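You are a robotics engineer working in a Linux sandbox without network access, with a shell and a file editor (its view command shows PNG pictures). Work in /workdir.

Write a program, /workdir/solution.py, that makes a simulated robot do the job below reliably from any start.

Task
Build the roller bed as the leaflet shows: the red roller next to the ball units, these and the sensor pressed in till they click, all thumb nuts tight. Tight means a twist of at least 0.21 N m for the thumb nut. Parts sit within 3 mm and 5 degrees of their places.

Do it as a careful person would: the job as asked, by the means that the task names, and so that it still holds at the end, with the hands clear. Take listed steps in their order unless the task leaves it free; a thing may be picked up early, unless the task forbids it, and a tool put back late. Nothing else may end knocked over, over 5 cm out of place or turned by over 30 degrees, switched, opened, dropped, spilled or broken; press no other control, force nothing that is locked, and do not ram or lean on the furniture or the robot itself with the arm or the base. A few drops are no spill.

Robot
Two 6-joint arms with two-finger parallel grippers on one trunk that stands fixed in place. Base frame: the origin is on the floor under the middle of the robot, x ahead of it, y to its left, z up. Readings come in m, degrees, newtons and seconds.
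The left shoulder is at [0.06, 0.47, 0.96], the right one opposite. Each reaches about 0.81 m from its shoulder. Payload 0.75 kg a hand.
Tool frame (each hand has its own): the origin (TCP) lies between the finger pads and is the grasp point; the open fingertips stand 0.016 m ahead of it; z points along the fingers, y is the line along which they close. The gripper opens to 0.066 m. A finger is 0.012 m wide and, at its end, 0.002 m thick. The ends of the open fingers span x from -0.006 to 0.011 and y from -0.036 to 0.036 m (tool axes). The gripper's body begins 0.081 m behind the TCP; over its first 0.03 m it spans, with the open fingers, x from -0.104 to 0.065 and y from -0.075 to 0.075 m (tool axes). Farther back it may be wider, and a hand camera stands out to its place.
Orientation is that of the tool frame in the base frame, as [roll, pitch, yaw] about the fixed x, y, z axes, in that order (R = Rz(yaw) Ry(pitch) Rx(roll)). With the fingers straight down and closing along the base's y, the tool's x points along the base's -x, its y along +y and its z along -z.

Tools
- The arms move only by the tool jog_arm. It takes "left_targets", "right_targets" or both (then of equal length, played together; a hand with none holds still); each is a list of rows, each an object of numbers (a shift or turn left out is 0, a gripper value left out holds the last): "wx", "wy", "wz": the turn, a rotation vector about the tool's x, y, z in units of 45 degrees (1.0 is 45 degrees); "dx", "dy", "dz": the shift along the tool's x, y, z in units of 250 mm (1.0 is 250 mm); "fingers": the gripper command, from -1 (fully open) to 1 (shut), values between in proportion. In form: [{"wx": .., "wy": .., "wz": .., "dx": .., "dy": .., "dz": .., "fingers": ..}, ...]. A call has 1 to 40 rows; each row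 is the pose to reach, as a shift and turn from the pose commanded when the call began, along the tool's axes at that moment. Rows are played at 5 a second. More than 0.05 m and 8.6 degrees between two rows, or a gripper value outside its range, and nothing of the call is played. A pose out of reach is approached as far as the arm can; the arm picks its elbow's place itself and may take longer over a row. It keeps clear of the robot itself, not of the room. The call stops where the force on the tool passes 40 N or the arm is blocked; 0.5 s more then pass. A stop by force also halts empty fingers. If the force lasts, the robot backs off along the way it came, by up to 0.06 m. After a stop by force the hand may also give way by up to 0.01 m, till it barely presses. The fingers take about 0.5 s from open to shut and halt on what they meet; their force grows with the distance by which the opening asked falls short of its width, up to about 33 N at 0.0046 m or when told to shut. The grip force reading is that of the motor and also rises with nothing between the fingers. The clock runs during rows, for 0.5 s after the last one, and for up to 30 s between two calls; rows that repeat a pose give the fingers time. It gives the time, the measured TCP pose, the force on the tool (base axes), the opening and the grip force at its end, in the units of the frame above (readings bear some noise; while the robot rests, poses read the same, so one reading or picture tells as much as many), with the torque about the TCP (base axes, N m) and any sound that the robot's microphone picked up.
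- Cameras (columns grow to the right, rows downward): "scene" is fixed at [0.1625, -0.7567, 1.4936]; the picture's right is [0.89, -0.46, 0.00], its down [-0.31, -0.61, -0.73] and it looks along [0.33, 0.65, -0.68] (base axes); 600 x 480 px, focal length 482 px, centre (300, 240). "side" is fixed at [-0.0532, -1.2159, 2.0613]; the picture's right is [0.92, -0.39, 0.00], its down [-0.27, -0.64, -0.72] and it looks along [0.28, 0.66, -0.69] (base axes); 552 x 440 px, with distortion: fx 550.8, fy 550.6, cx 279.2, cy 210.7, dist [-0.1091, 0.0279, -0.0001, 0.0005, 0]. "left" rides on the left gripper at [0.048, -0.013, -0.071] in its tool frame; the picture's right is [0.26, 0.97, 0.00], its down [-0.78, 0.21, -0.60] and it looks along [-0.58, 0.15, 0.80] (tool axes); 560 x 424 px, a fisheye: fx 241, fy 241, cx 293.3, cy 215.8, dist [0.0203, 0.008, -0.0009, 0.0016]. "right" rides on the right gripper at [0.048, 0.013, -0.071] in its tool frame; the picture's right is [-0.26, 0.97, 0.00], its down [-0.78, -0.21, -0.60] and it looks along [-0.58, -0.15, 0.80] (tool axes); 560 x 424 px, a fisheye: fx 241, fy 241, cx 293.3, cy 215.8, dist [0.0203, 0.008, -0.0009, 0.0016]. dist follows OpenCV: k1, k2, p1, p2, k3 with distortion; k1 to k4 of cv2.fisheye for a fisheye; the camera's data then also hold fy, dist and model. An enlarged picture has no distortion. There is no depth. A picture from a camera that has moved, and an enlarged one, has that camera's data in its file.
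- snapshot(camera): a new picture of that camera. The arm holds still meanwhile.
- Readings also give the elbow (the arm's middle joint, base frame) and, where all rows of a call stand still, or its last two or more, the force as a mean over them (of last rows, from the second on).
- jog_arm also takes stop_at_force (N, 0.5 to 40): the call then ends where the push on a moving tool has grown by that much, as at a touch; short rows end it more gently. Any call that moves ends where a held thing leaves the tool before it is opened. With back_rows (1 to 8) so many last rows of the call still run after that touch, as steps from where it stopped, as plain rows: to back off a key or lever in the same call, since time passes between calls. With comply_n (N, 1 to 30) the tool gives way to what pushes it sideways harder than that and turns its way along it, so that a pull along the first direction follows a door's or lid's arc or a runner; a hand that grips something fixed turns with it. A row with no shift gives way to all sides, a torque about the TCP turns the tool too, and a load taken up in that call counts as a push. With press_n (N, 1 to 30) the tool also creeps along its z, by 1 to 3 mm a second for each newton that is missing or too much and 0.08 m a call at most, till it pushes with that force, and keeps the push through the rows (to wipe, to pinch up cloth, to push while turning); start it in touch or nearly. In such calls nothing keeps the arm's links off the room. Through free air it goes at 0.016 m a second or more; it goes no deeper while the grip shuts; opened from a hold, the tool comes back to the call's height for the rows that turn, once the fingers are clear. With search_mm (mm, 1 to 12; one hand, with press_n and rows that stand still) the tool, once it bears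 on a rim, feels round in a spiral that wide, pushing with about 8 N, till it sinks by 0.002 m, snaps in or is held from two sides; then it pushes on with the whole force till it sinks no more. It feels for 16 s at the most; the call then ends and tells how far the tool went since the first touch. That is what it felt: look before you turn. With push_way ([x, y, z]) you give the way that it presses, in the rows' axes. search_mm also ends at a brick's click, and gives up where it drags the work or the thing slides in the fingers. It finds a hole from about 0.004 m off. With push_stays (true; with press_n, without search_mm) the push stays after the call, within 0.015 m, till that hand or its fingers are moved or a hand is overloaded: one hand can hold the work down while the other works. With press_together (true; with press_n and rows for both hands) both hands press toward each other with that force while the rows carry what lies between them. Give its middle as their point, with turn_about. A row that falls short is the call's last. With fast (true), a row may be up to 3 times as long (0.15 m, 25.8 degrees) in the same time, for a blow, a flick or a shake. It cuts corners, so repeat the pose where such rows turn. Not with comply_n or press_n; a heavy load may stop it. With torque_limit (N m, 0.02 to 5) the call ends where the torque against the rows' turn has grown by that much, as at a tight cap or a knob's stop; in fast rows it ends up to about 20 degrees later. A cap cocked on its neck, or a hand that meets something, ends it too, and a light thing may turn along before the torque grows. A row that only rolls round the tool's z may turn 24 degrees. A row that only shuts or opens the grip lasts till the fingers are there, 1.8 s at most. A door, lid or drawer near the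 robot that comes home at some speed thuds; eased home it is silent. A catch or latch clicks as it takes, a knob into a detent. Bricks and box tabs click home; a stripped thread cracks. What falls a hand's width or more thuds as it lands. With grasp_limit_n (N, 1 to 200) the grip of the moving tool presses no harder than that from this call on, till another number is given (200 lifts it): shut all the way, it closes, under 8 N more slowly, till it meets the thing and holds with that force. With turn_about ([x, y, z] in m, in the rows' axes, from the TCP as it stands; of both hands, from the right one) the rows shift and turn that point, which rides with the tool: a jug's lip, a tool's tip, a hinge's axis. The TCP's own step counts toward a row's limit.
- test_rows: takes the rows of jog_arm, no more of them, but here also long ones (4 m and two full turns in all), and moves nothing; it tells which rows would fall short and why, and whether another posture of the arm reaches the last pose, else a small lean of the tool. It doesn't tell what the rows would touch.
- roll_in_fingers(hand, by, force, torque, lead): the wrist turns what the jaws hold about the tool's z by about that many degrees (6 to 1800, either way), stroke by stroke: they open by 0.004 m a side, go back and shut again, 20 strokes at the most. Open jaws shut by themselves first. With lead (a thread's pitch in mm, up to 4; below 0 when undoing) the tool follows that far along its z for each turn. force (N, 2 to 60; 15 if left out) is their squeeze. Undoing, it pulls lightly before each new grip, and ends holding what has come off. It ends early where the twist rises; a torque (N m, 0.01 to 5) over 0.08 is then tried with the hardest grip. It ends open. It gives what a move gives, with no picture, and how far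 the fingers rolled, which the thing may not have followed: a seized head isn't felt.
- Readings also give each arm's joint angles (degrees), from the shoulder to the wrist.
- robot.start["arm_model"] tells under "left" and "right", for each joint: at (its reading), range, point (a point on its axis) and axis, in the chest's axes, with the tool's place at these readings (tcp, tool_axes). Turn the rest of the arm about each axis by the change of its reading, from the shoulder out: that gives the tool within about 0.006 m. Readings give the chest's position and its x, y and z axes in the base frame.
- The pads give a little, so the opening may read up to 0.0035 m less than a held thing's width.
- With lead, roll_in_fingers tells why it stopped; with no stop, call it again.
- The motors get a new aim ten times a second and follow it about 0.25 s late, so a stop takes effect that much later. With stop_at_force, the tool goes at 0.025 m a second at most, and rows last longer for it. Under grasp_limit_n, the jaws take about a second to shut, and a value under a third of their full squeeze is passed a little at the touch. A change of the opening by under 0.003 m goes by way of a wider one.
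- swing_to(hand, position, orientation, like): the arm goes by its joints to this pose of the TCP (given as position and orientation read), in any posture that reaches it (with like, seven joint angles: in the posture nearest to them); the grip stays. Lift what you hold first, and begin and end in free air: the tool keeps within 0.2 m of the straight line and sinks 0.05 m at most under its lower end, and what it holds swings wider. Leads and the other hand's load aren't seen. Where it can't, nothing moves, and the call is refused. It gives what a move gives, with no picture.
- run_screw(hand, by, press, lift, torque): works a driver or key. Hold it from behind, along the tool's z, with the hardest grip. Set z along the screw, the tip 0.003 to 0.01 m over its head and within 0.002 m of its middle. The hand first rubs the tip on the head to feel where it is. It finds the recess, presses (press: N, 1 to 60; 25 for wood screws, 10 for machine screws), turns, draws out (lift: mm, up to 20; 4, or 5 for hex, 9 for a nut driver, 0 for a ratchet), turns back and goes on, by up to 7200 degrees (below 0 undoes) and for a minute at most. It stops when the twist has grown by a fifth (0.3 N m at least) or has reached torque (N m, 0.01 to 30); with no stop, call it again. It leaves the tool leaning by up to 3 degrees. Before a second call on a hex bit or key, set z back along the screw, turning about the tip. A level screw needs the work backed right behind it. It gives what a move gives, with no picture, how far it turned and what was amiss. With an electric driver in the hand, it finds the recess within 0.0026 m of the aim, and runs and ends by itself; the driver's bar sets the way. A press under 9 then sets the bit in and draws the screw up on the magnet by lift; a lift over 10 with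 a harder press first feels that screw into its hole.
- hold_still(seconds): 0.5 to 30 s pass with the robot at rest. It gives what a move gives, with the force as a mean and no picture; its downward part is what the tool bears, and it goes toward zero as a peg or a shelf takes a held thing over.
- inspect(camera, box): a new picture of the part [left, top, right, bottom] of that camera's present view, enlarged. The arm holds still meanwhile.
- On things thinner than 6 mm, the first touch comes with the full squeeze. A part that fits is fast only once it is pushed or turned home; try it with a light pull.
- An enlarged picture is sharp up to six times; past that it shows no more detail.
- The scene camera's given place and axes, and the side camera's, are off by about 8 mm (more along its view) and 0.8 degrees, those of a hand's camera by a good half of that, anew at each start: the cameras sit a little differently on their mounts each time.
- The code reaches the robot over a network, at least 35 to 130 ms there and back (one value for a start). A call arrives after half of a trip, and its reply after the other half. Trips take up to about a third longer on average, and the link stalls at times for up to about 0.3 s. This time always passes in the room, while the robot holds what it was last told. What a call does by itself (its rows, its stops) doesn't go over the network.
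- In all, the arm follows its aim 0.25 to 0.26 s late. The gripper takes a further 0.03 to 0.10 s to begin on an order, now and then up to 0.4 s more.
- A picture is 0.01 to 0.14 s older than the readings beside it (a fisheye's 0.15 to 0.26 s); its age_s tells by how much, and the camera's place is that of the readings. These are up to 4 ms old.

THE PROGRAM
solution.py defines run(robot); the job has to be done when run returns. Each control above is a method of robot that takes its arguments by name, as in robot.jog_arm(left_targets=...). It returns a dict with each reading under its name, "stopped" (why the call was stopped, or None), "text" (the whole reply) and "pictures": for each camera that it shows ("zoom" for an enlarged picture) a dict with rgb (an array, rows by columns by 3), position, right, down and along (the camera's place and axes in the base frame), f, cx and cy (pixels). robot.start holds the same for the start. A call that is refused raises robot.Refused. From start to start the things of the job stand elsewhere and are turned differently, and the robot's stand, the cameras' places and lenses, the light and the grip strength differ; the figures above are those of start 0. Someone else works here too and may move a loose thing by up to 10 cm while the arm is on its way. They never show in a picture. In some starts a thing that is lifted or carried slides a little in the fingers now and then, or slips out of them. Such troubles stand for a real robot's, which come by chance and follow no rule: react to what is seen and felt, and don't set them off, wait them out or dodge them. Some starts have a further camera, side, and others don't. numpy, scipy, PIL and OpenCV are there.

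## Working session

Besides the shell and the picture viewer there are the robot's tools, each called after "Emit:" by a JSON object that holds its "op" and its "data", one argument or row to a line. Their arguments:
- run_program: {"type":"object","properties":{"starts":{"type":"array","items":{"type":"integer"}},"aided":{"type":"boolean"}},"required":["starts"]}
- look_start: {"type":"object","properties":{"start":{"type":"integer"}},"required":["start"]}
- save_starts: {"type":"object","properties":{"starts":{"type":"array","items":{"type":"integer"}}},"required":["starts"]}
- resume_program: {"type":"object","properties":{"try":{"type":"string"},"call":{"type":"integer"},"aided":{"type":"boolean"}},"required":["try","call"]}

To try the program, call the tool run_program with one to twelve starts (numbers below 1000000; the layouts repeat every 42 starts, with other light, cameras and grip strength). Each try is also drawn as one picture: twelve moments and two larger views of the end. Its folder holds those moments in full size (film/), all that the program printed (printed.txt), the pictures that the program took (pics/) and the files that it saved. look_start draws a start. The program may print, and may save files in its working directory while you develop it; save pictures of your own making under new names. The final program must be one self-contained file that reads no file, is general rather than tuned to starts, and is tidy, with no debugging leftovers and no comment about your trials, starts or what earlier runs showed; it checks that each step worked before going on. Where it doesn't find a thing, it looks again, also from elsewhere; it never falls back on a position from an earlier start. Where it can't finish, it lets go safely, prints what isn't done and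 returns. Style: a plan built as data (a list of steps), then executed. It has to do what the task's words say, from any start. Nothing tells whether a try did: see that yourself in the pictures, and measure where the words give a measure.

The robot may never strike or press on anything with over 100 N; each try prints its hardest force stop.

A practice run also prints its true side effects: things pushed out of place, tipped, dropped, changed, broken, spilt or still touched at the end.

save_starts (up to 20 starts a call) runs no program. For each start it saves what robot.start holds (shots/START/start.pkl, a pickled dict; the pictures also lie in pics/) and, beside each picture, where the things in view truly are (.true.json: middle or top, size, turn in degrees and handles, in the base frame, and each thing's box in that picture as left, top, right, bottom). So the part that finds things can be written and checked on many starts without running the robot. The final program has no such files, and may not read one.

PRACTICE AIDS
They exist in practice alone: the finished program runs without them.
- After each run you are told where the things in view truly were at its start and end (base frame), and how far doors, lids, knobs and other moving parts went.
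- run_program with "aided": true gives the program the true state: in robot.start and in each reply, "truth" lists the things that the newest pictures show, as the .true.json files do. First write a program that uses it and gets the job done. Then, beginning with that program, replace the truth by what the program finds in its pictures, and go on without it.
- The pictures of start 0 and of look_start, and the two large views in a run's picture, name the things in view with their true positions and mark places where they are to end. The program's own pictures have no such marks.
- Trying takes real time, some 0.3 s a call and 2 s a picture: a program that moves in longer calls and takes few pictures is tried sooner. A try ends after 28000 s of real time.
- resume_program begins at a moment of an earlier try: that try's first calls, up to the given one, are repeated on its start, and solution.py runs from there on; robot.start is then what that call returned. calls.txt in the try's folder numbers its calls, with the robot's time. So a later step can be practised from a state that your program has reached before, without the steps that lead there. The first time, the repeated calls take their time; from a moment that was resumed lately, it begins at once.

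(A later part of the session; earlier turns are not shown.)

```bash
cd /workdir && cat src/d_shapes.py src/e_calib.py src/f_cell.py
```

```text
# ---------------------------------------------------------------- the parts (mm; the frame's x points at its block)

SLOTS = [84, 32, -20, -72, -124]
STUD_X, STUD_Y, STUD_TOP = 150, 72, 72
WALL_TOP, BLOCK_TOP, HOLE_X, HOLE_Y = 45, 34, 140, 36
STEM, AXLE_HEIGHT, RAIL_HEIGHT = 10, 38, 14
NUT_SEAT, THREAD, LOBES = WALL_TOP + RAIL_HEIGHT, 6, 8


def frame_shape():
    shape = Shape(5)
    shape.box((-180, 180), (-95, 95), (0, 6))
    shape.rectangle((-180, 180), (-95, 95), 6)
    shape.box((112, 168), (-61, 61), (6, BLOCK_TOP))
    for x in (112, 168):
        for z in (6, BLOCK_TOP):
            shape.lines((x, -61, z), (x, 61, z))
    ends = [-170] + [x + side * 4.5 for x in SLOTS[::-1] for side in (-1, 1)] + [170]
    for side in (-1, 1):
        ys = (side * 61, side * 83)
        shape.box((-170, 170), ys, (6, BLOCK_TOP))
        shape.rectangle((-170, 170), ys, 6)
        for x in (-170, 170):
            for y in ys:
                shape.lines((x, y, 6), (x, y, BLOCK_TOP))
        for a, b in zip(ends[::2], ends[1::2]):
            shape.box((a, b), ys, (BLOCK_TOP - 1, WALL_TOP - 1.8))
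            shape.box((a + 1.7, b - 1.7), ys, (BLOCK_TOP, WALL_TOP))
            shape.rectangle((a + 1.7, b - 1.7), ys, WALL_TOP)
            for x in (a, b):
                shape.lines((x, ys[0], BLOCK_TOP), (x, ys[0], WALL_TOP - 1.8), (x, ys[1], WALL_TOP - 1.8),
                            (x, ys[1], BLOCK_TOP))
        for x in SLOTS:
            shape.rectangle((x - 4.5, x + 4.5), ys, BLOCK_TOP)
        for x in (-STUD_X, STUD_X):
            shape.cylinder(2.7, WALL_TOP, STUD_TOP, x, side * STUD_Y)
            shape.circle(2.2, STUD_TOP, x, side * STUD_Y)
    shape.spacing = 1.5 * MM
    for y, r in ((-HOLE_Y, 9.2), (0, 6.1), (HOLE_Y, 9.2)):
        shape.circle(r, BLOCK_TOP, HOLE_X, y)
    return shape


def nut_shape():
    shape = Shape(1.2)
    a = np.linspace(0, 2 * np.pi, 65)
    r = 13.13 + 0.87 * np.cos(LOBES * a)
    for z in (4.25, 17):
        shape.lines(*np.c_[r * np.cos(a), r * np.sin(a), z + 0 * a])
    shape.cylinder(13.1, 4.25, 17, outline=False)
    shape.cylinder(8.6, 0, 4.25)
    for r, z in ((3.3, 17), (3.3, 0), (8.6, 0.4), (8.6, 4.2)):
        shape.circle(r, z)
    return shape


def sensor_shape():
    shape = Shape(1.2)
    shape.cylinder(9, 10, 25.3)
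    shape.cylinder(6, 0, 10)
    for r, z in ((5, 0), (6, 9.95), (9, 10), (9, 25.3), (8.1, 26.1), (4.95, 26.4)):
        shape.circle(r, z)
    return shape


def ball_unit_shape():
    shape = Shape(1.2)
    shape.cylinder(12, 10, 19.85)
    shape.cylinder(9, 1, 10)
    for r, z0, z1 in ((8, 0, 1), (7.85, 19.85, 22.6), (5, 22.6, 28.6)):
        shape.cylinder(r, z0, z1, outline=False)
    for r, z in ((8, 0), (9, 9.95), (12, 10), (12, 19.85), (7.85, 22.6)):
        shape.circle(r, z)
    shape.balls.append((22.3 * MM, 7.7 * MM))
    return shape


def roller_shape():
    shape = Shape(2.5)
    shape.cylinder(16, -59.2, 59.2)
    for side in (-1, 1):
        shape.cylinder(3.8, *sorted((side * 59.2, side * 75.3)))
        for r, z in ((16, 59.2), (14.4, 60.2), (3.8, 60.6), (3, 76)):
            shape.circle(r, side * z)
    return shape


def rail_shape():
    shape = Shape(3)
    shape.box((-162, 162), (-10, 10), (0, 14))
    shape.box((-165, 165), (-7, 7), (0, 14))
    for z in (0.2, 13.8):
        shape.rounded(165, 10, 4, z)
    for x in (-STUD_X, STUD_X):
        shape.circle(3.5, 14, x)
    return shape


def board_shape():
    shape = Shape(5)
    shape.box((-101, 101), (-70, 70), (0, 16))
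    shape.box((-105, 105), (-66, 66), (0, 16))
    for z in (0, 16):
        shape.rounded(105, 70, 8, z)
    for x, r in ((-60, 10), (0, 7), (60, 10)):
        shape.circle(r, 16, x, 35)
    return shape


def rest_shape():
    shape = Shape(5)
    shape.box((-122.5, 122.5), (-65, 65), (0, 5))
    shape.rounded(122.5, 65, 8, 5)
    for side in (-1, 1):
        for x in np.arange(-125, 126, 50):
            shape.box(np.clip((x - 12, x + 12), -117, 117), (side * 38, side * 50), (5, 11))
    return shape


def leaflet_shape():
    """The origin is the middle of its front foot; x points to its back."""
    shape = Shape(8)
    shape.lines((0, -210, 1), (0, 210, 1), (125, 210, 265), (125, -210, 265), (0, -210, 1))
    for k in range(12):
        shape.box((125 * (k + 1) / 12, 193), (-210, 210), (265 * k / 12, 265 * (k + 1) / 12))
    return shape


def backdrop_shape():
    """The wall behind the bench with its bins, from the middle of the frame and with a margin."""
    shape = Shape(8)
    shape.box((380, 420), (-900, 900), (0, 700))
    shape.box((260, 420), (-900, 900), (180, 700))
    return shape


def deck_shape():
    """The deck that the arms stand on, from the robot's origin and with a margin."""
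    shape = Shape(8)
    shape.box((100, 200), (-620, 620), (700, 825))
    return shape


class Kind:
    """A sort of thing: its shape, how many there are, the colour and width of its first solid, and its weight."""

    def __init__(self, name, shape, count=1, colour=GREY, width=0.0, weight=0.0):
        self.name, self.shape, self.count, self.colour = name, shape, count, colour
        self.width, self.weight = width * MM, weight
        self.solids = shape.solids()
        self.skin = np.vstack(self.solids)
        self.low, self.high = self.skin.min(0), self.skin.max(0)
        self.middle = (self.low + self.high) / 2
        self.radius = float(np.linalg.norm(self.skin - self.middle, axis=1).max())


FRAME = Kind("frame", frame_shape())
BOARD = Kind("board", board_shape())
REST = Kind("roller rest", rest_shape())
LEAFLET = Kind("leaflet", leaflet_shape())
BACKDROP = Kind("backdrop", backdrop_shape())
DECK = Kind("deck", deck_shape())
SENSOR = Kind("sensor", sensor_shape(), 1, YELLOW, 18, 0.2)
BALL_UNIT = Kind("ball unit", ball_unit_shape(), 2, GREY, 24, 0.5)
NUT = Kind("thumb nut", nut_shape(), 4, BLUE, 27, 0.2)
RED_ROLLER = Kind("red roller", roller_shape(), 1, RED, 31.5, 1.5)
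STEEL_ROLLER = Kind("steel roller", RED_ROLLER.shape, 4, GREY, 31.5, 1.5)
RAIL = Kind("guide rail", rail_shape(), 2, GREY, 20, 1.0)
PEGS, ROLLERS = (SENSOR, BALL_UNIT), (RED_ROLLER, STEEL_ROLLER)
SMALL = (NUT, *PEGS)


class Thing:
    def __init__(self, kind, T):
        self.kind, self.pose, self.built_in, self.tries = kind, T, False, 0

    @property
    def middle(self):
        return apply(self.pose, self.kind.middle)

    def distance(self, points, within=0.03):
        """The points' distances from the thing, as far as they are under the given one."""
        own, distances = apply(inv(self.pose), points), np.full(len(points), within)
        near = np.all((own > self.kind.low - within) & (own < self.kind.high + within), axis=1)
        if near.any():
            distances[near] = np.minimum(self.kind.shape.distance(own[near]), within)
        return distances


# ---------------------------------------------------------------- calibration

class Calibration:
    """The frame's place and both arms' joint offsets and camera mounts, from hand pictures of the frame."""

    ARM_SPREAD = np.r_[np.array([0.7, 0.7, 0.7, 2.5, 2.5, 2.5]) * DEG, [3.5 * MM] * 3, [0.45 * DEG] * 3]

    def __init__(self, arms):
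        self.arms = list(arms)
        self.origin = self.frame = np.eye(4)
        self.values = np.zeros(4 + 12 * len(self.arms))
        self.spread = np.r_[0.2, 0.2, 2 * MM, 0.3, np.tile(self.ARM_SPREAD, len(self.arms))]
        self.covariance = np.diag(self.spread ** 2)
        self.sightings = []

    def begin(self, T):
        self.origin = self.frame = pose((*T[:2, 3], BENCH), rot_z(heading(T[:, 0])))

    def slopes(self, arm, read, of_frame):
        """The camera's pose, that of the frame or tool, and how the values move it as the camera sees it."""
        q = read + arm.offsets
        tool = arm.forward(q)
        camera, target = tool @ arm.mount, self.frame if of_frame else tool
        J, first = np.zeros((6, len(self.values))), 4 + 12 * self.arms.index(arm)
        if of_frame:
            J[[0, 1, 2, 5], [0, 1, 2, 3]] = 1
            J[:, first:first + 6] = -arm.jacobian(q, target[:3, 3])
        J[:3, first + 6:first + 9] = J[3:, first + 9:first + 12] = -tool[:3, :3]
        J[:3, first + 9:first + 12] = -np.cross(tool[:3, :3].T, target[:3, 3] - camera[:3, 3]).T
        return camera, target, J

    def add(self, arm, view, fit, of_frame=True):
        floor = np.repeat([0.25 * MM, 0.08 * DEG] if of_frame else [0.3 * MM, 0.5 * DEG], 3)
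        weight = np.linalg.inv(np.linalg.inv(fit.information + np.eye(6)) + np.diag(floor ** 2))
        self.sightings.append((arm, view.read, of_frame, view.pose, fit.pose, weight))
        self.solve(3 if len(self.sightings) > 20 else 6)

    def review(self, pictures):
        """Fits the frame anew in the pictures that were taken while little was known."""
        for arm, view in pictures:
            self.sightings = [sighting for sighting in self.sightings if sighting[1] is not view.read]
            self.sight_frame(arm, view)

    def solve(self, laps):
        for lap in range(laps):
            H, b = np.diag(self.spread ** -2), -self.values / self.spread ** 2
            self.misfits = []
            for arm, read, of_frame, assumed, seen, weight in self.sightings:
                camera, target, J = self.slopes(arm, read, of_frame)
                back = assumed @ inv(camera)
                J = np.kron(np.eye(2), back[:3, :3]) @ J
                gap = twist_between(back @ target, seen)
                self.misfits.append(gap @ weight @ gap)
                trust = weight / (1 + self.misfits[-1] / (15 if lap else 1000))
                H, b = H + J.T @ trust @ J, b + J.T @ trust @ gap
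            self.covariance = np.linalg.inv(H)
            self.values = self.values + self.covariance @ b
            self.frame = nudged(self.origin, np.r_[self.values[:3], 0, 0, self.values[3]])
            for arm, own in zip(self.arms, self.values[4:].reshape(-1, 12)):
                arm.offsets, arm.mount = own[:6], nudged(arm.given_mount, own[6:])

    def sight_frame(self, arm, view, others=()):
        """Fits the frame in a hand picture and learns from it. Tells whether it was seen well."""
        view.pose, _, J = self.slopes(arm, view.read, True)
        spread = 4 * J @ self.covariance @ J.T + np.diag(np.repeat([1.0 * MM, 0.3 * DEG], 3) ** 2)
        doubt = np.sqrt(spread[0, 0] + spread[1, 1])
        if doubt < 4 * MM:
            fit = fit_edges([view], FRAME.shape, self.frame, spread, (5, 3, 2, 2), others)
        else:
            turned = [self.frame @ pose(turn=rot_z(a * DEG)) for a in np.linspace(-1, 1, 7) * min(8, 200 * doubt)]
            half = min(0.05, 1.2 * doubt)
            fits = [fit_edges([view], FRAME.shape, self.frame, spread, (10, 7, 5, 4, 3, 2, 2), others, start)
                    for start in search_edges(view, FRAME.shape, turned, grid(half, half, 0.004))[:2] + [self.frame]]
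            fit = max(fits, key=lambda fit: fit.score)
        good = fit.score > 0.5 and fit.count > 120
        if good:
            self.add(arm, view, fit)
            view.pose = self.slopes(arm, view.read, True)[0]
        dbg("sight", arm.hand, "doubt %.1f score %.2f n %d" % (doubt / MM, fit.score, fit.count), np.round(self.misfits[-1:]))
        return good

    def sight_fingers(self, arm, view):
        view.pose = arm.tool @ arm.mount
        fit = fit_edges([view], finger_outline(arm.opening), arm.tool, [4 * MM] * 3 + [0.5 * DEG] * 3,
                        (24, 16, 10, 6, 3, 2))
        dbg("fingers", arm.hand, fit.score, twist_between(arm.tool, fit.pose) * 1000)
        if fit.score > 0.85:
            self.add(arm, view, fit, of_frame=False)


# ---------------------------------------------------------------- the work cell: what is where, and moving about in it

WRIST_REACH = 0.598
# Where along the frame (mm), from how far (m), and aside, slant and roll (degrees).
CALIBRATION_VIEWS = [(60, 0.3, 0, 20, 0), (120, 0.22, -50, 45, -20), (100, 0.22, 45, 45, 35), (120, 0.22, 0, 60, 0),
                     (120, 0.22, 0, 25, -60), (120, 0.24, -20, 30, -130), (100, 0.24, 0, 25, 60),
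                     (120, 0.24, 20, 30, 130)]


def leaning(azimuth, lean):
    """Fingers down, then leant so that they point along the azimuth; the jaws stay level."""
    return rot_z(azimuth) @ rot_y(-lean) @ DOWN


def pinch(point, turn):
    return pose(point - turn @ PAD, turn)


def within_reach(arm, T):
    """T, drawn toward the shoulder as far as the arm's length demands."""
    wrist = T[:3, 3] - T[:3, 2] * WRIST_TO_TCP - arm.shoulder
    return shifted(T, level(wrist) * min(0.0, np.sqrt(max(WRIST_REACH ** 2 - wrist[2] ** 2, 0)) - norm(wrist[:2])))


def viewpoint(arm, point, distance, azimuth, slant, roll, above):
    """The tool pose that shows a point so far above the picture's middle, seen at a slant from the vertical."""
    sight = rot_z(azimuth) @ rot_y(-slant) @ -UP
    own = arm.mount[:3, :3] @ rot_x(above) @ UP
    turn = axes_from(sight, rot_z(azimuth)[:, 1]) @ rot_z(roll) @ axes_from(own, (0, 1.0, 0)).T
    return pose(point - sight * distance - turn @ arm.mount[:3, 3], turn)


def home(arm):
    return pose(arm.shoulder + (0.25, arm.side * 0.06, 0.06), DOWN)


class Cell:
    def __init__(self, robot):
        self.robot = robot
        self.left, self.right = self.arms = [Arm(robot, hand) for hand in HANDS]
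        self.calibration = Calibration(self.arms)
        self.things = []
        self.held = {}

    @property
    def frame(self):
        return self.calibration.frame

    def on_frame(self, x, y, z):
        return apply(self.frame, np.array([x, y, z]) * MM)

    def other(self, arm):
        return self.right if arm is self.left else self.left

    def standing(self, but=()):
        """Everything that is not in a hand."""
        carried = [thing for thing, _ in self.held.values()]
        return [Thing(FRAME, self.frame)] + [t for t in self.things if t not in carried and t not in but]

    def screens(self, thing=None):
        """What may hide a thing, or the frame, in a picture."""
        for arm, (carried, in_hand) in self.held.items():
            carried.pose = arm.tool @ in_hand
        if thing is None:
            return [(t.kind.shape, t.pose) for t in self.things
                    if t.kind.width and norm(t.middle - self.frame[:3, 3]) < 0.25]
        return [(t.kind.shape, t.pose) for t in self.things + [Thing(FRAME, self.frame)] if t is not thing
                and t.kind not in (LEAFLET, BACKDROP, DECK)
                and norm(t.middle - thing.middle) < t.kind.radius + thing.kind.radius + 0.04]

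    def gaps(self, points, but=()):
        """The distances of points from the bench and what stands on it; 3 cm counts as plenty."""
        distances = np.minimum(points[:, 2] - BENCH, 0.03)
        low, high = points.min(0), points.max(0)
        for thing in self.standing(but):
            middle = thing.middle
            if norm(middle - np.clip(middle, low, high)) < thing.kind.radius + 0.03:
                distances = np.minimum(distances, thing.distance(points) - 0.004 * (thing.kind is LEAFLET))
        return distances

    def hand_room(self, T, opening):
        points, berth = hand_points(round(opening / MM))
        return min(0.022, (self.gaps(apply(T, points)) - berth).min())

    def travel_room(self, arm, q, opening):
        T = arm.forward(q)
        room = self.hand_room(T, opening)
        if arm in self.held:
            thing, in_hand = self.held[arm]
            room = min(room, self.gaps(apply(T @ in_hand, thing.kind.skin)).min())
        return room

    def way_to(self, arm, T, opening):
        """Joint angles along a way to a pose that keeps off everything, by way of higher and nearer places."""
        ends = [arm.tool, T]
        q_ends = [arm.q, arm.joints_for(T)]
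        least = [self.travel_room(arm, q, opening) for q in q_ends]
        for rise, back in ((0, 0), (0.04, 0), (0.09, 0), (0.06, 0.08), (0.16, 0.04), (0.12, 0.16), (0.25, 0.2)):
            vias = [arm.solve(within_reach(arm, shifted(E, (-back * (E[0, 3] > 0.4), 0, rise * (E[2, 3] < 1.0)))))
                    for E in ends if rise]
            corners = [q_ends[0]] + [q for q in vias if q is not None] + [q_ends[1]]
            path = []
            for a, b in zip(corners, corners[1:]):
                way = twist_between(arm.forward(a), arm.forward(b))
                n = 1 + int(max(norm(way[:3]) / 0.03, np.abs(b - a).max() / (7 * DEG)))
                path += [a + (b - a) * k / n for k in range(1, n + 1)]

            def clear(q):
                place = arm.forward(q)[:3, 3]
                wanted = min(0.02, *(room - 2 * MM + 0.2 * norm(place - E[:3, 3]) for room, E in zip(least, ends)))
                return self.travel_room(arm, q, opening) >= wanted
            if all(clear(q) for q in path):
                return path
        raise Trouble(f"the {arm.hand} hand finds no free way")

    def travel(self, arm, T, opening=None, alone=True):
        if alone:
            self.park(self.other(arm))
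        arm.anchor()
        path = self.way_to(arm, T, max(arm.opening, opening or 0))
        path.insert(-1, path[-1] + 0.3 * ((path[-2] if len(path) > 1 else arm.q) - path[-1]))
        arm.drift *= 0.5
        move({arm: arm.along(path, opening, rest=2)})
        if norm(arm.miss(T)) > 0.012 or np.abs(arm.q - path[-1]).max() > 20 * DEG:
            arm.anchored = False
            raise Trouble(f"the {arm.hand} arm did not get to where it was sent")

    def park(self, arm):
        if norm(arm.miss(home(arm))) > 0.03:
            self.travel(arm, home(arm), alone=False)

    def nearer_arm(self, point):
        return self.left if point[1] > 0 else self.right

    def arm_at_hand(self, point):
        return min(self.arms, key=lambda arm: norm(arm.tool[:3, 3] - point) + norm(arm.shoulder - point))

    def face(self, arm, point, distance, aside=0, slant=15, roll=0, above=14):
        """Brings a hand's camera before a point, as near as can be to the view asked for (in degrees)."""
        changes = [(a, s, d) for a in (0, -25, 25, -50, 50) for s in (0, 10, -10, 20, 30, 40) for d in (0, 0.05, 0.12)]
        for a, s, d in sorted(changes, key=lambda c: abs(c[0]) / 20 + abs(c[1]) / 10 + c[2] / 0.04):
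            T = viewpoint(arm, point, distance + d, heading(point - arm.shoulder) + (aside + a) * DEG,
                          (slant + s) * DEG, roll * DEG, above * DEG)
            if (arm.strain(T[None])[0] < 1.5 and self.hand_room(T, FULL_OPENING) > 0.02
                    and self.hand_room(shifted(T, -0.04 * UP), FULL_OPENING) > 0.015):
                return self.travel(arm, T, FULL_OPENING)
        raise Trouble(f"the {arm.hand} camera cannot be brought before a place")

    def calibrate(self):
        """Finds the frame, and learns from pictures of it where the hands and their cameras truly are."""
        for arm in self.arms:
            arm.swing(arm.aim(arm.joints_for(home(arm))))
        set_fingers(self.arms, FULL_OPENING)
        for arm in self.arms:
            view = arm.look()
            view.usable[:] = 1
            self.calibration.sight_fingers(arm, view)
        pictures = [(self.right, self.find_frame(self.right))]
        self.things = [Thing(LEAFLET, pose(self.frame[:3, 3] + (0.09, y, 0))) for y in (-0.2, 0.2)]
        for arm in (self.right, self.left):
            for x, distance, aside, slant, roll in CALIBRATION_VIEWS:
                with contextlib.suppress(Trouble):
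                    self.face(arm, self.on_frame(-arm.side * x, -15, 30), distance, -arm.side * aside, slant,
                              -arm.side * roll, 18)
                    pictures.append((arm, self.sight_frame(arm)))
        self.calibration.review(pictures)
        self.things += [Thing(BACKDROP, pose(self.frame[:3, 3])), Thing(DECK, np.eye(4))]
        for arm in self.arms:
            dbg("calibrated", arm.hand, arm.offsets / DEG, self.frame[:3, 3] * 1000, np.round(self.calibration.misfits))
            if sum(sighting[0] is arm for sighting in self.calibration.sightings) < 5:
                raise Trouble(f"the {arm.hand} camera does not show the frame well enough")

    def find_frame(self, arm):
        for x, y, aside in ((0.52, -0.02, -12), (0.5, -0.15, 10), (0.5, 0.1, -20), (0.42, -0.02, 20)):
            guess = np.array([x, y, BENCH])
            self.face(arm, guess, 0.44, aside, 25, 0, 20)
            view = arm.look()
            poses = [pose(guess, rot_z(a * DEG)) for a in range(-106, -73, 4)]
            fits = [fit_edges([view], FRAME.shape, T, [0.02, 0.02, 0.015, 0.05, 0.05, 0.05], (8, 6, 5, 4, 3, 2))
                    for T in search_edges(view, FRAME.shape, poses, grid(0.16, 0.2, 0.008))[:4]]
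            fit = max(fits, key=lambda fit: fit.score)
            dbg("first", fit.score, fit.count, fit.pose[:3, 3] * 1000)
            if fit.score > 0.55 and fit.count > 500:
                self.calibration.begin(fit.pose)
                self.calibration.add(arm, view, fit)
                return view
        raise Trouble("the frame is not to be seen")

    def sight_frame(self, arm, at=None, radius=0.05):
        view = arm.look(at, radius)
        self.calibration.sight_frame(arm, view, self.screens())
        keep(view, "frame", items=[("FRAME", self.frame)])
        return view
```

```bash
cd /workdir && cat src/g_sight.py
```

```text
# ---------------------------------------------------------------- finding things

# What lies about, in the order in which it is sought, with its length, width and surround on the chart (mm).
STOCK = {RAIL: (330, 20, 8), RED_ROLLER: (118, 30, 10), STEEL_ROLLER: (116, 20, 12), BOARD: (210, 140, 14),
         REST: (245, 130, 14), NUT: (20, 20, 10), SENSOR: (20, 20, 10), BALL_UNIT: (20, 20, 10)}


class Chart:
    """The bench from above, pieced together from views, without what the leaflet hides."""

    PIXEL = 2 * MM

    def __init__(self, views, frame, leaflet):
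        x, y = np.meshgrid(np.arange(-0.246, 0.32, self.PIXEL), np.arange(-0.634, 0.635, self.PIXEL))
        self.points = frame[:3, 3] + np.stack([x, y, 0 * x + 0.016], -1)
        self.tints, self.light = np.full(x.shape, GREEN), np.ones(x.shape, np.float32)
        best = np.zeros(x.shape)
        wedge = [(x, y, z) for x, z in ((-0.008, 0), (0.115, 0.28), (0.21, 0.28), (0.21, 0)) for y in (-0.222, 0.222)]
        for view in views:
            view.paint(view.usable, apply(leaflet.pose, wedge), 0)
            pixels = view.project(self.points)
            steep = view.shows(pixels) * unit(view.position - self.points)[..., 2]
            better, best = steep > np.maximum(best, 0.55), np.maximum(best, steep)
            light = cv2.GaussianBlur(view.rgb[..., 1], (0, 0), 1)
            bench = light[view.tints == GREEN]
            self.tints[better] = sample(view.tints, pixels, cv2.INTER_NEAREST)[better]
            self.light[better] = sample(light, pixels)[better] / (np.median(bench) if len(bench) > 5000 else 130)
        self.seen = best > 0.55

    def evidence(self, kind):
        """How much each pixel looks like that kind of thing."""
        plain = (self.tints == kind.colour).astype(np.float32)
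        if kind in (BOARD, REST):
            return (plain * (self.light < 0.7) + (self.tints != GREEN)) / 2
        if kind is RAIL:
            return plain * (self.light > 0.85)
        if kind.colour != GREY:
            return cv2.morphologyEx(plain, cv2.MORPH_CLOSE, np.ones((7, 7)))
        steel = cv2.morphologyEx(plain, cv2.MORPH_OPEN, np.ones((2, 2))) * (0.3 + np.clip(self.light - 0.5, 0, 1))
        if kind is BALL_UNIT:
            return np.abs(steel - cv2.medianBlur(np.uint8(150 * steel), 25) / 150) * 1.5
        return steel

    def guesses(self, kind):
        """Places and headings where such a thing may lie, the likeliest first."""
        length, width, rim = np.array(STOCK[kind]) * MM / self.PIXEL
        u, v = np.meshgrid(*[np.arange(-int(kind.radius / self.PIXEL) - 12, int(kind.radius / self.PIXEL) + 13)] * 2)
        yaws = np.arange(0, 180, 180 if kind in SMALL else 2 if kind is RAIL else 5) * DEG
        evidence, marks = self.evidence(kind).astype(np.float32), []
        for yaw in yaws:
            c, s = np.cos(yaw), np.sin(yaw)
            beyond = np.maximum(np.abs(u * c + v * s) - length / 2, np.abs(v * c - u * s) - width / 2)
            inside, around = beyond <= 0, (beyond > 1) & (beyond <= 1 + rim)
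            marks.append(cv2.filter2D(evidence, -1, inside / inside.sum() - around / around.sum()))
        best, turn = np.max(marks, 0), np.argmax(marks, 0)
        peaks = np.argwhere((best > 0.12) & self.seen & (best >= cv2.dilate(best, np.ones((11, 11)))))
        peaks = sorted(map(tuple, peaks), key=lambda at: -best[at])
        return [(self.points[at], yaws[turn[at]], best[at]) for at in peaks]


def laid(kind, turn, place):
    """The pose of a thing that is turned so and rests on that place."""
    middle = turn @ kind.middle
    return pose(place - (middle[0], middle[1], (kind.skin @ turn[2]).min()), turn)


def ways_to_lie(kind, yaw):
    if kind in SMALL:
        return [rot_z(azimuth) @ rot_y(tilt) @ rot_z(phase * DEG) for tilt in np.arange(0, 181, 22.5) * DEG
                for azimuth in np.linspace(0, 2 * np.pi, max(1, round(16 * np.sin(tilt))), endpoint=False)
                for phase in ((0, 22.5) if kind is NUT else (0,))]
    return [rot_z(yaw + (more + half) * DEG) @ rot_y(np.pi / 2 * (kind in ROLLERS))
            for more in (-3, -1.5, 0, 1.5, 3) for half in ((0, 180) if kind is BOARD else (0,))]


def likeness(view, kind, T, others=()):
    """How well the colours in the picture suit such a thing in that pose (0 to 1)."""
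    painted, eye = np.zeros_like(view.usable), apply(inv(T), view.position)[2]
    for k, solid in sorted(enumerate(kind.solids), key=lambda s: -abs(eye - np.clip(eye, *np.sort(s[1][:, 2])[[0, -1]]))):
        view.paint(painted, apply(T, solid), 1 if k else 2)
    rim = 1 + 2 * int(0.1 * np.sqrt(np.count_nonzero(painted))) * (kind.colour != GREY)
    rows, columns = np.nonzero(cv2.dilate(painted, np.ones((rim, rim))) * view.usable)
    if len(rows) < 30:
        return 0.0
    has, should = view.tints[rows, columns] == kind.colour, painted[rows, columns] == 2
    if kind.colour == GREY:
        return min(1.0, has.mean() / 0.4)
    return (has & should).sum() / max((has | should).sum(), 1)


def match(view, kind, poses, reach, spread, others=(), tries=3):
    """The best fit of a thing in a view, from poses that may be so far off."""
    middle = apply(poses[0], kind.middle)
    coarse, fine = view.at_scale(middle, 2.0 if kind in SMALL else 1.0), view.at_scale(middle, 3.5)
    fits = []
    for T in search_edges(coarse, kind.shape, poses, grid(reach, reach, 1.5 * MM), 2)[:tries]:
        fit = fit_edges([coarse], kind.shape, T, spread, (4, 3, 2, 2), others)
        if fine is not coarse:
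            fit = fit_edges([fine], kind.shape, T, spread, (4, 3, 2), others, fit.pose)
        fit.edges, fit.colours = fit.score, likeness(fine, kind, fit.pose)
        fit.score *= fit.colours * min(1.0, fit.count / 40)
        fits.append(fit)
    return max(fits, key=lambda fit: fit.score)


def spread_of(shift, height, tilt, yaw=None):
    return np.r_[shift * MM, shift * MM, height * MM, np.array([tilt, tilt, yaw or tilt]) * DEG]


def loose_spread(kind):
    return spread_of(4, 3, 12) if kind in SMALL else spread_of(6, 3, 4 if kind in ROLLERS else 0.7, 3)


def squared(kind, T):
    """The pose, set quite upright or quite upside down where it nearly is."""
    if abs(T[2, 2]) < np.cos((11 if kind in SMALL else 2.5) * DEG):
        return T
    return turned_about(T, apply(T, kind.middle), rot_between(T[:3, 2], UP * np.sign(T[2, 2])))


def shown(view, thing):
    """The share of a thing that lies within a picture."""
    return view.shows(view.project(apply(thing.pose, thing.kind.skin))).mean()


def best_views(views, thing):
    views = [view for view in views if shown(view, thing) > 0.4]
    return sorted(views, key=lambda view: -shown(view, thing) - unit(view.position - thing.middle)[2])[:2]


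class Lookout(Cell):
    """Keeps track of where the loose things are."""

    def __init__(self, robot):
        super().__init__(robot)
        self.leaflet = self.astray = None
        self.sought_in_vain = []

    def loose(self, kind=None):
        return [t for t in self.standing() if t.kind in STOCK and kind in (None, t.kind) and not t.built_in]

    def lacking(self, kind):
        return kind.count - sum(thing.kind is kind for thing in self.things)

    def find_leaflet(self):
        guess = self.frame[:3, 3] + (0.17, 0, 0)
        poses = [pose(guess, rot_z(a * DEG)) for a in range(-28, 29, 4)]
        for arm, aside in ((self.left, 20), (self.right, -20), (self.right, 0), (self.left, 0)):
            self.face(arm, guess + (0.03, arm.side * 0.05, 0.08), 0.45, aside, 55, 0, 25)
            view = arm.look()
            fit = max((fit_edges([view], LEAFLET.shape, T, spread_of(20, 1, 0.2, 6), (8, 6, 4, 3, 2))
                       for T in search_edges(view, LEAFLET.shape, poses, grid(0.12, 0.24, 0.008))[:4]),
                      key=lambda fit: fit.score)
            dbg("leaflet", fit.score, fit.count, fit.pose[:3, 3])
            if fit.score > 0.75 and fit.count > 70:
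                self.leaflet = Thing(LEAFLET, fit.pose)
                self.things = [t for t in self.things if t.kind is not LEAFLET] + [self.leaflet]
                return
        raise Trouble("the leaflet is not to be seen")

    def ground(self, point):
        """The height at which something would come to lie there."""
        column = np.array([(point[0], point[1], BENCH + z * MM) for z in range(62)])
        filled = np.arange(62) == 0
        for thing in self.standing():
            if not thing.kind.width or thing.built_in:
                filled |= thing.distance(column, MM) < 0.6 * MM
        return column[filled, 2].max()

    def levels(self, kind, point):
        """The lowest and the highest level that such a thing may rest on near a point."""
        heights = [self.ground(point + step) for step in grid(0.012, 0.012, 0.012)] if kind.width else [BENCH]
        return sorted({min(heights), max(heights)})

    def ways_at(self, kind, point, yaw):
        """The poses that a thing may have near a point."""
        heights = self.levels(kind, point)
        poses = [laid(kind, turn, np.r_[point[:2], z]) for z in heights for turn in ways_to_lie(kind, yaw)]
        if kind in PEGS and heights[-1] > BENCH:
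            poses.append(pose(np.r_[point[:2], heights[-1] - STEM * MM]))
        return poses

    def rested(self, kind, T, view):
        """A pose seen in a view, slid along the line of sight onto the level that it is near."""
        T = squared(kind, T)
        middle, foot = apply(T, kind.middle), apply(T, kind.skin)[:, 2].min()
        heights = self.levels(kind, middle)
        if kind in PEGS and heights[-1] > BENCH + STEM * MM and T[2, 2] > 0.99:
            heights.append(heights[-1] - STEM * MM)
        rise, sight = min((z - foot for z in heights), key=abs), view.position - middle
        return shifted(T, sight * rise / sight[2]) if abs(rise) < 9 * MM else T

    def survey(self, near=None):
        """Looks the bench over, from a given place outward, till no part is missing."""
        places = [self.frame[:3, 3] + (x, y, 0.01) for k, y in enumerate((0.55, 0.33, 0.11, -0.11, -0.33, -0.55))
                  for x in (-0.17, 0.02, 0.2)[::(-1) ** k]]
        batches = [places]
        if near is not None:
            order = sorted(range(len(places)), key=lambda k: norm(places[k] - near))
            batches = [[near]] + [[places[k] for k in sorted(part)] for part in (order[:4], order[4:])]
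        views = []
        for batch in batches:
            for place in batch:
                arm = self.nearer_arm(place)
                with contextlib.suppress(Trouble):
                    self.face(arm, place, 0.41, 0, 8, 0, 27)
                    views.append(arm.look(place, 0.175))
                    keep(views[-1], "tile", frame=self.frame)
            self.take_stock(views, 0.62 if batch is batches[-1] else 0.8)
            if not any(self.lacking(kind) for kind in STOCK):
                break

    def take_stock(self, views, least):
        """Brings the list of things up to date as far as these views reach."""
        chart = Chart(views, self.frame, self.leaflet)
        for thing in self.loose():
            showing = [view for view in best_views(views, thing) if shown(view, thing) > 0.9]
            if showing and all(self.refit(thing, view).score < 0.4 for view in showing):
                dbg("stock drops", thing.kind.name, thing.middle)
                self.things.remove(thing)
        for kind in filter(self.lacking, STOCK):
            found = []
            guesses = [guess for guess in chart.guesses(kind) if not self.taken(kind, guess[0])]
            for point, yaw, mark in guesses[:self.lacking(kind) + 4]:
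                poses = self.ways_at(kind, point, yaw)
                rough = Thing(kind, poses[0])
                doubt = 0.2 * sum(k is kind and norm(p - point) < 0.025 for k, p in self.sought_in_vain)
                for view in best_views(views, rough):
                    fit = match(view, kind, poses, 0.009, loose_spread(kind), self.screens(rough))
                    rating = fit.score + 0.5 * min(mark, 1) - doubt * (fit.score < 0.55)
                    found.append((rating, self.rested(kind, fit.pose, view)))
            for rating, T in sorted(found, key=lambda item: -item[0]):
                if self.lacking(kind) and rating > least and not self.taken(kind, apply(T, kind.middle)):
                    self.things.append(Thing(kind, T))
                    dbg("stock", kind.name, "%.2f" % rating, self.things[-1].middle * 1000, T[2, 2].round(2))

    def taken(self, kind, point):
        """Whether something known lies there, so that no such thing can."""
        low = max(self.ground(point) + 0.009, BENCH + 0.015) if kind.colour != GREY else BENCH + 0.015
        column = np.array([(point[0], point[1], low + z * MM) for z in range(0, 25, 6)])
        rivals = [t for t in self.standing() if t.kind in (FRAME, LEAFLET) or bool(t.kind.width) == bool(kind.width)]
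        return any(t.distance(column).min() < (8 if kind.colour == GREY else 2) * MM for t in rivals)

    def refit(self, thing, view, reach=0.012, spread=None):
        """Fits a thing near where it is believed to be."""
        if spread is None:
            spread = spread_of(4, 2, 3) if thing.kind in SMALL else spread_of(4, 2, 1, 2)
        phases = (0, 15, 30) if thing.kind is NUT else (0,)
        poses = [thing.pose @ pose(turn=rot_z(phase * DEG)) for phase in phases]
        return match(view, thing.kind, poses, reach, spread, self.screens(thing), 2)

    def glance(self, arm, at, but=None):
        """Checks on the things round a place, and seeks them if they have been moved. Tells whether all was well."""
        view = self.sight_frame(arm) if Thing(FRAME, self.frame).distance([at], 0.1)[0] < 0.1 else arm.look()
        for thing in self.loose():
            if thing is not but and norm(thing.middle - view.position) < 0.3 + thing.kind.radius / 2 \
                    and shown(view, thing) > 0.9 - 2 * thing.kind.radius:
                fit = self.refit(thing, view)
                if fit.score < 0.4:
                    fit = self.refit(thing, arm.look(thing.middle, thing.kind.radius + 0.03), 0.015, loose_spread(thing.kind))
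                if fit.score < 0.3:
                    dbg("glance misses", thing.kind.name, thing.middle, fit.score, fit.count)
                    keep(view, "glance", items=[(NAMES[id(thing.kind)], thing.pose)])
                    self.survey(thing.middle)
                    return False
                if fit.score > 0.5 and thing.distance([at], 0.1)[0] < 0.1:
                    thing.pose = self.rested(thing.kind, fit.pose, view)
        return True

    def study(self, thing):
        """Looks closely at a loose thing, from more sides if need be, to tell just how it lies."""
        kind, arm = thing.kind, self.nearer_arm(thing.middle)
        poses = [thing.pose] + self.ways_at(kind, thing.middle, heading(thing.pose[:, 2 * (kind in ROLLERS)]))
        views, likely, score = [], [], 0
        for aside, slant in ((40, 32), (-45, 32), (0, 15)) if kind in SMALL else ((10, 15), (50, 32), (-45, 32)):
            self.face(arm, thing.middle, 0.17 + 1.2 * kind.radius, arm.side * aside, slant, 0, 20)
            views.append(arm.look(thing.middle, kind.radius + 0.025))
            fit = match(views[-1], kind, poses, 0.015, loose_spread(kind), self.screens(thing), 8)
            dbg("study", kind.name, "%.2f %.2f" % (fit.edges, fit.colours), tw(thing.pose, fit.pose)[:3], fit.pose[:3, 2])
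            keep(views[-1], "study", items=[(NAMES[id(kind)], fit.pose)])
            likely.append(Thing(kind, fit.pose))
            T, score = fit.pose, fit.score
            if len(views) > 1:
                score, T = max((self.judge(thing, rival.pose, views) for rival in likely), key=lambda item: item[0])
            if score < 0.15 or score > 0.6 and (kind not in SMALL or abs(T[2, 2]) > 0.99 or len(views) > 1):
                break
        if score < 0.45:
            self.astray = thing
            self.sought_in_vain.append((kind, thing.middle))
            raise Trouble(f"the {kind.name} is not where it was")
        thing.pose = self.rested(kind, T, views[-1])
        if not self.glance(arm, thing.middle, thing):
            raise Trouble("things have been moved")

    def judge(self, thing, T, views):
        """How well a pose of a thing suits the better two views, and the pose with their mean turn."""
        fits = [match(view, thing.kind, [T], 0.009, spread_of(4, 2, 5, 12), self.screens(thing)) for view in views]
        second, first = sorted(fits, key=lambda fit: fit.score)[-2:]
        turn = rot_between(first.pose[:3, 2], unit(first.pose[:3, 2] + second.pose[:3, 2]))
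        return (first.score + second.score) / 2, turned_about(first.pose, apply(first.pose, thing.kind.middle), turn)

    def seek(self, thing):
        """Finds a thing anew that is no longer known to be where it was."""
        self.things.remove(thing)
        self.survey(np.r_[thing.middle[:2], BENCH + 0.01])
        for found in self.loose(thing.kind):
            if norm(found.middle - thing.middle) < 0.02:
                found.tries = thing.tries
```

```bash
cd /workdir && cat src/h_plan.py src/j_main.py
```

```text
# ---------------------------------------------------------------- choosing grips

SPIN_STEP = 7.5
SPINS = np.array([pose(turn=rot_z(a * DEG)) for a in np.arange(0, 360, SPIN_STEP)])
END_OVER_END = pose(turn=rot_x(np.pi))
LEVEL_AXIS = rot_x(np.pi / 2)
RELAY_COST = 2.5


class Seat:
    """A place for a thing (mm, in the frame's axes), and the heights above it at which the thing may catch."""

    def __init__(self, position, turn=None, ledges=()):
        self.pose, self.ledges = pose(np.multiply(position, MM), turn), [ledge * MM for ledge in ledges]
        self.holder = None


def hole(y):
    return Seat((HOLE_X, y, BLOCK_TOP - STEM), None, [STEM])


def slot(x):
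    return Seat((x, 0, AXLE_HEIGHT), LEVEL_AXIS, [22])


def grip_on(kind, slant):
    """The tool's pose in the axes of a round thing that it grips at a slant (degrees) to the thing's axis."""
    turn = leaning(0, slant * DEG)
    if kind in ROLLERS:
        return pinch(turn[:, 2] * 4 * MM, turn)
    low, high = kind.shape.cylinders[0][3:]
    c, s = np.cos(slant * DEG), np.sin(slant * DEG)
    corner = (3.5 + 3.5 * abs(c) + 4.9 * abs(s)) * MM
    return pinch(UP * (low + corner if c > 0.55 else high - corner - MM if c < -0.55 else (low + high) / 2), turn)


def backed(T, distance):
    """The tool's pose drawn upward, as straight as the jaws allow."""
    return shifted(T, distance * unit(UP - T[:3, 1] * T[2, 1]))


def spun(kind, T, grip, either_end):
    """The tool poses that hold a round thing so, all round its axis."""
    if abs(T[2, 2]) < 0.99:
        T = pose(T[:3, 3], axes_from(T[:3, 2], np.cross(UP, T[:3, 2])))
    ends = [np.eye(4), END_OVER_END] if either_end and kind in ROLLERS else [np.eye(4)]
    return np.concatenate([T @ end @ SPINS @ grip for end in ends])


class Planner(Lookout):
    """Works out how a thing is to be gripped, and where it has to be set down on its way."""

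    def crowding(self, T, thing):
        """How cramped the open hand is round a thing (infinite if there is no room), and the opening to use."""
        for gap, extra in ((5.5, 0), (3.5, 1.0)):
            opening = thing.kind.width + 2 * gap * MM
            points, berth = hand_points(round(opening / MM))
            gaps = self.gaps(np.vstack([apply(T, points), apply(backed(T, 0.02), points)]), [thing]) - np.tile(berth, 2)
            if gaps.min() > 1.0 * MM:
                return extra + np.log1p(0.25 * np.exp(-gaps / (3 * MM)).sum()), opening
        return np.inf, None

    def effort(self, arm, poses):
        """The cost of many tool poses, obstacles aside."""
        raised = poses.copy()
        raised[:, 2, 3] += 0.04
        lean, roll = np.arccos(-0.999999 * poses[:, 2, 2]) / DEG, np.abs(np.arcsin(0.999999 * poses[:, 2, 1])) / DEG
        cost = arm.strain(poses) + 0.2 * arm.strain(raised) + (lean / 55) ** 2 + (roll / 28) ** 2
        return np.where((lean < 56) & (roll < 32), cost, np.inf)

    def best_of(self, arm, poses, thing):
        """Cost, pose and opening of the best among many tool poses at a thing."""
        best, efforts = (np.inf, None, None), self.effort(arm, poses)
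        for k in np.argsort(efforts):
            if efforts[k] + 0.2 >= best[0]:
                break
            cost, opening = self.crowding(poses[k], thing)
            if efforts[k] + cost < best[0]:
                best = efforts[k] + cost, poses[k], opening
        return best

    def grips(self, thing, T, either_end=True):
        """For each arm and slant that will do, the best way to have the hand round the thing at this pose."""
        kind = thing.kind
        table = {(arm, slant): self.best_of(arm, spun(kind, T, grip_on(kind, slant), either_end), thing)
                 for arm in self.arms for slant in range(-175, 181, 5) if kind in SMALL or abs(abs(slant) - 90) <= 45}
        return {key: entry for key, entry in table.items() if entry[0] < np.inf}

    def free_spots(self, thing, handy):
        """Spots on the bench; those near a handy place and with room for a thing come first."""
        spots = np.r_[self.frame[:2, 3], BENCH] + (-0.03, 0, 0) + grid(0.16, 0.52, 0.02)
        room = np.min([t.distance(spots + 0.008 * UP, 0.15) for t in self.standing([thing])], axis=0)
        cramped = np.maximum(thing.kind.radius + 0.045 - room, 0)
        return spots[np.argsort(np.linalg.norm(spots[:, :2] - handy[:2], axis=1) + 8 * cramped)]

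    def stations(self, thing):
        """Seats on free parts of the bench where a thing can be set down and gripped anew."""
        kind, seats = thing.kind, []
        turns = [rot_z(a * DEG) @ LEVEL_AXIS for a in range(0, 180 if kind in ROLLERS else 360, 45)]
        for handy in ((0.25, 0), (0.42, 0.36 * np.sign(thing.middle[1]))):
            spot = self.free_spots(thing, handy)[0]
            for turn in turns + [np.eye(3)] * (kind in SMALL):
                T = laid(kind, turn, spot)
                if min(t.distance(apply(T, kind.skin)).min() for t in self.standing([thing])) > 0.012:
                    T = inv(self.frame) @ T
                    seats.append(Seat(T[:3, 3] / MM, T[:3, :3]))
        return seats

    def over_free_spot(self, arm):
        """A tool pose, leaning as now, that has the held thing a little above a free part of the bench."""
        thing, in_hand = self.held[arm]
        turn = (arm.tool @ in_hand)[:3, :3]
        for spot in self.free_spots(thing, (0.42, 0.3 * arm.side))[:200:10]:
            poses = np.array([laid(thing.kind, spin[:3, :3] @ turn, spot + 6 * MM * UP) for spin in SPINS])
            cost, T, _ = self.best_of(arm, poses @ inv(in_hand), thing)
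            if cost < np.inf:
                return shifted(T, 0.015 * UP)
        raise Trouble(f"there is no room to lay the {thing.kind.name} down")

    def next_leg(self, thing, goals, spare_seats, legs_so_far):
        """Arm, tool pose and opening for picking a thing up, and the seat to take it to next."""
        def leg(before, after):
            return min(((before[key][0] + after[key][0], key) for key in before if key in after),
                       key=lambda item: item[0], default=(np.inf, None))

        here = self.grips(thing, thing.pose, False)
        tables = {goal: self.grips(thing, self.frame @ goal.pose) for goal in goals}
        to_go, relay = dict.fromkeys(goals, 0.0), RELAY_COST * (1 + legs_so_far)
        if here and min(leg(here, table)[0] for table in tables.values()) > relay + 2.5:
            stops = [*self.stations(thing), *spare_seats]
            for seat in stops:
                tables[seat], to_go[seat] = self.grips(thing, self.frame @ seat.pose), np.inf
            for seat in 3 * stops:
                to_go[seat] = relay + min(leg(tables[seat], tables[other])[0] + to_go[other] for other in tables)
        seat = min(tables, key=lambda seat: leg(here, tables[seat])[0] + to_go[seat])
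        cost, key = leg(here, tables[seat])
        if cost + to_go[seat] == np.inf:
            dbg("no leg", len(here), [len(t) for t in tables.values()], thing.pose)
            raise Trouble(f"there is no room to grip the {thing.kind.name}")
        dbg("leg", thing.kind.name, key[0].hand, key[1], "cost %.1f+%.1f" % (here[key][0], tables[seat][key][0]), "then %.1f" % to_go[seat], seat.pose[:3, 3] / MM, seat.pose[:3, 2])
        return key[0], here[key][1], here[key][2], seat

    def rail_grip(self, arm, rail, poses):
        """Cost, tool pose in the rail's axes and opening of a grip that serves one arm at all these poses."""
        ways = [(x, skew, lean, shallow, flip) for x in (155, 140, 125, 105) for lean in range(0, 51, 5)
                for skew in ((0, 8, 15, 20, 25) if x == 155 else (0,)) for shallow in (0, 2.6) for flip in (0, np.pi)]
        grips = np.array([pinch(np.array([-arm.side * x, 0, 8.5 + 2.5 * min(lean / 35, 1) + shallow]) * MM,
                                leaning((arm.side * (skew - 90) + 90) * DEG, lean * DEG) @ rot_z(flip))
                          for x, skew, lean, shallow, flip in ways])
        efforts = np.array([(skew / 12) ** 2 + abs(x - 130) / 80 + shallow for x, skew, _, shallow, _ in ways])
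        efforts += sum(self.effort(arm, T @ grips) for T in poses)
        best = np.inf, None, None
        for k in np.argsort(efforts):
            if efforts[k] >= best[0]:
                break
            costs, openings = zip(*(self.crowding(T @ grips[k], rail) for T in poses))
            if efforts[k] + sum(costs) < best[0]:
                best = efforts[k] + sum(costs), grips[k], min(openings)
                dbg("rail grip", arm.hand, ways[k], "%.1f" % best[0])
        return best

    def strokes(self, nut, seated):
        """Arm, grip and range of spin (degrees) in which a nut on its stud is best turned."""
        best, T = (np.inf,), pose(seated[:3, 3])
        for arm in self.arms:
            for slant in range(-10, 51, 5):
                poses = T @ SPINS @ grip_on(NUT, slant)
                costs = [effort + self.crowding(P, nut)[0] if effort < np.inf else effort
                         for P, effort in zip(poses, self.effort(arm, poses))]
                for first in range(len(SPINS)):
                    for steps in (3, 9, 15, 21, 27):
                        cost = max((costs + costs)[first:first + steps + 1]) + 25 / steps
                        if cost < best[0]:
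                            best = cost, arm, grip_on(NUT, slant), SPIN_STEP * first, SPIN_STEP * (first + steps)
        if best[0] == np.inf:
            raise Trouble("there is no room to turn the nut")
        dbg("strokes", best[1].hand, "%.1f slant %.0f" % (best[0], np.arcsin(best[2][0, 2]) / DEG), best[3:])
        return best[1:]


# ---------------------------------------------------------------- the plan

ATTEMPTS = 10


class Step:
    """What is to be done, by which skill, with which kind of part, and where."""

    def __init__(self, name, skill, kind=None, seat=None):
        self.name, self.skill, self.kind, self.seat = name, skill, kind, seat
        self.attempts, self.ran = 0, False

    @property
    def done(self):
        return self.seat.holder is not None if self.seat else self.ran

    def carry_out(self, fitter):
        self.attempts += 1
        self.skill(fitter, *((self.kind, self.seat) if self.seat else ()))
        self.ran = True


def make_plan():
    sides, ends = (("far", 1), ("near", -1)), (("left", -1), ("right", 1))
    return [
        Step("find the frame", Fitter.calibrate),
        Step("find the leaflet", Fitter.find_leaflet),
        Step("find the parts", Fitter.survey),
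        Step("press in the sensor", Fitter.fit_peg, SENSOR, hole(0)),
        *(Step(f"press in the {name} ball unit", Fitter.fit_peg, BALL_UNIT, hole(side * HOLE_Y))
          for name, side in sides),
        Step("lay in the red roller", Fitter.fit_roller, RED_ROLLER, slot(SLOTS[0])),
        *(Step(f"lay in steel roller {k}", Fitter.fit_roller, STEEL_ROLLER, slot(x))
          for k, x in enumerate(SLOTS[1:], 1)),
        *(Step(f"put on the {name} guide rail", Fitter.fit_rail, RAIL,
               Seat((0, side * STUD_Y, WALL_TOP), None, [STUD_TOP - WALL_TOP, RAIL_HEIGHT])) for name, side in sides),
        *(Step(f"tighten the {name} {which} thumb nut", Fitter.fit_nut, NUT,
               Seat((end * STUD_X, side * STUD_Y, NUT_SEAT))) for name, side in sides for which, end in ends),
    ]


def run(robot):
    robot = Spy(robot)
    fitter, plan = Fitter(robot), make_plan()
    mishaps = (Trouble, robot.Refused)
    while step := next((step for step in plan if not step.done), None):
        if step.attempts == ATTEMPTS:
            break
        try:
            dbg("STEP", step.name)
            robot.fitter = fitter
            step.carry_out(fitter)
        except mishaps as mishap:
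            print(f"{step.name}: {mishap}")
            dbg("TROUBLE", mishap)
            with contextlib.suppress(*mishaps):
                fitter.recover([step.seat for step in plan if step.seat])
    for withdraw in (fitter.free_hands, lambda: fitter.park(fitter.left), lambda: fitter.park(fitter.right)):
        with contextlib.suppress(*mishaps):
            withdraw()
    undone = [step.name for step in plan if not step.done]
    print("Not done: " + "; ".join(undone) if undone else "The roller bed is built.")
```

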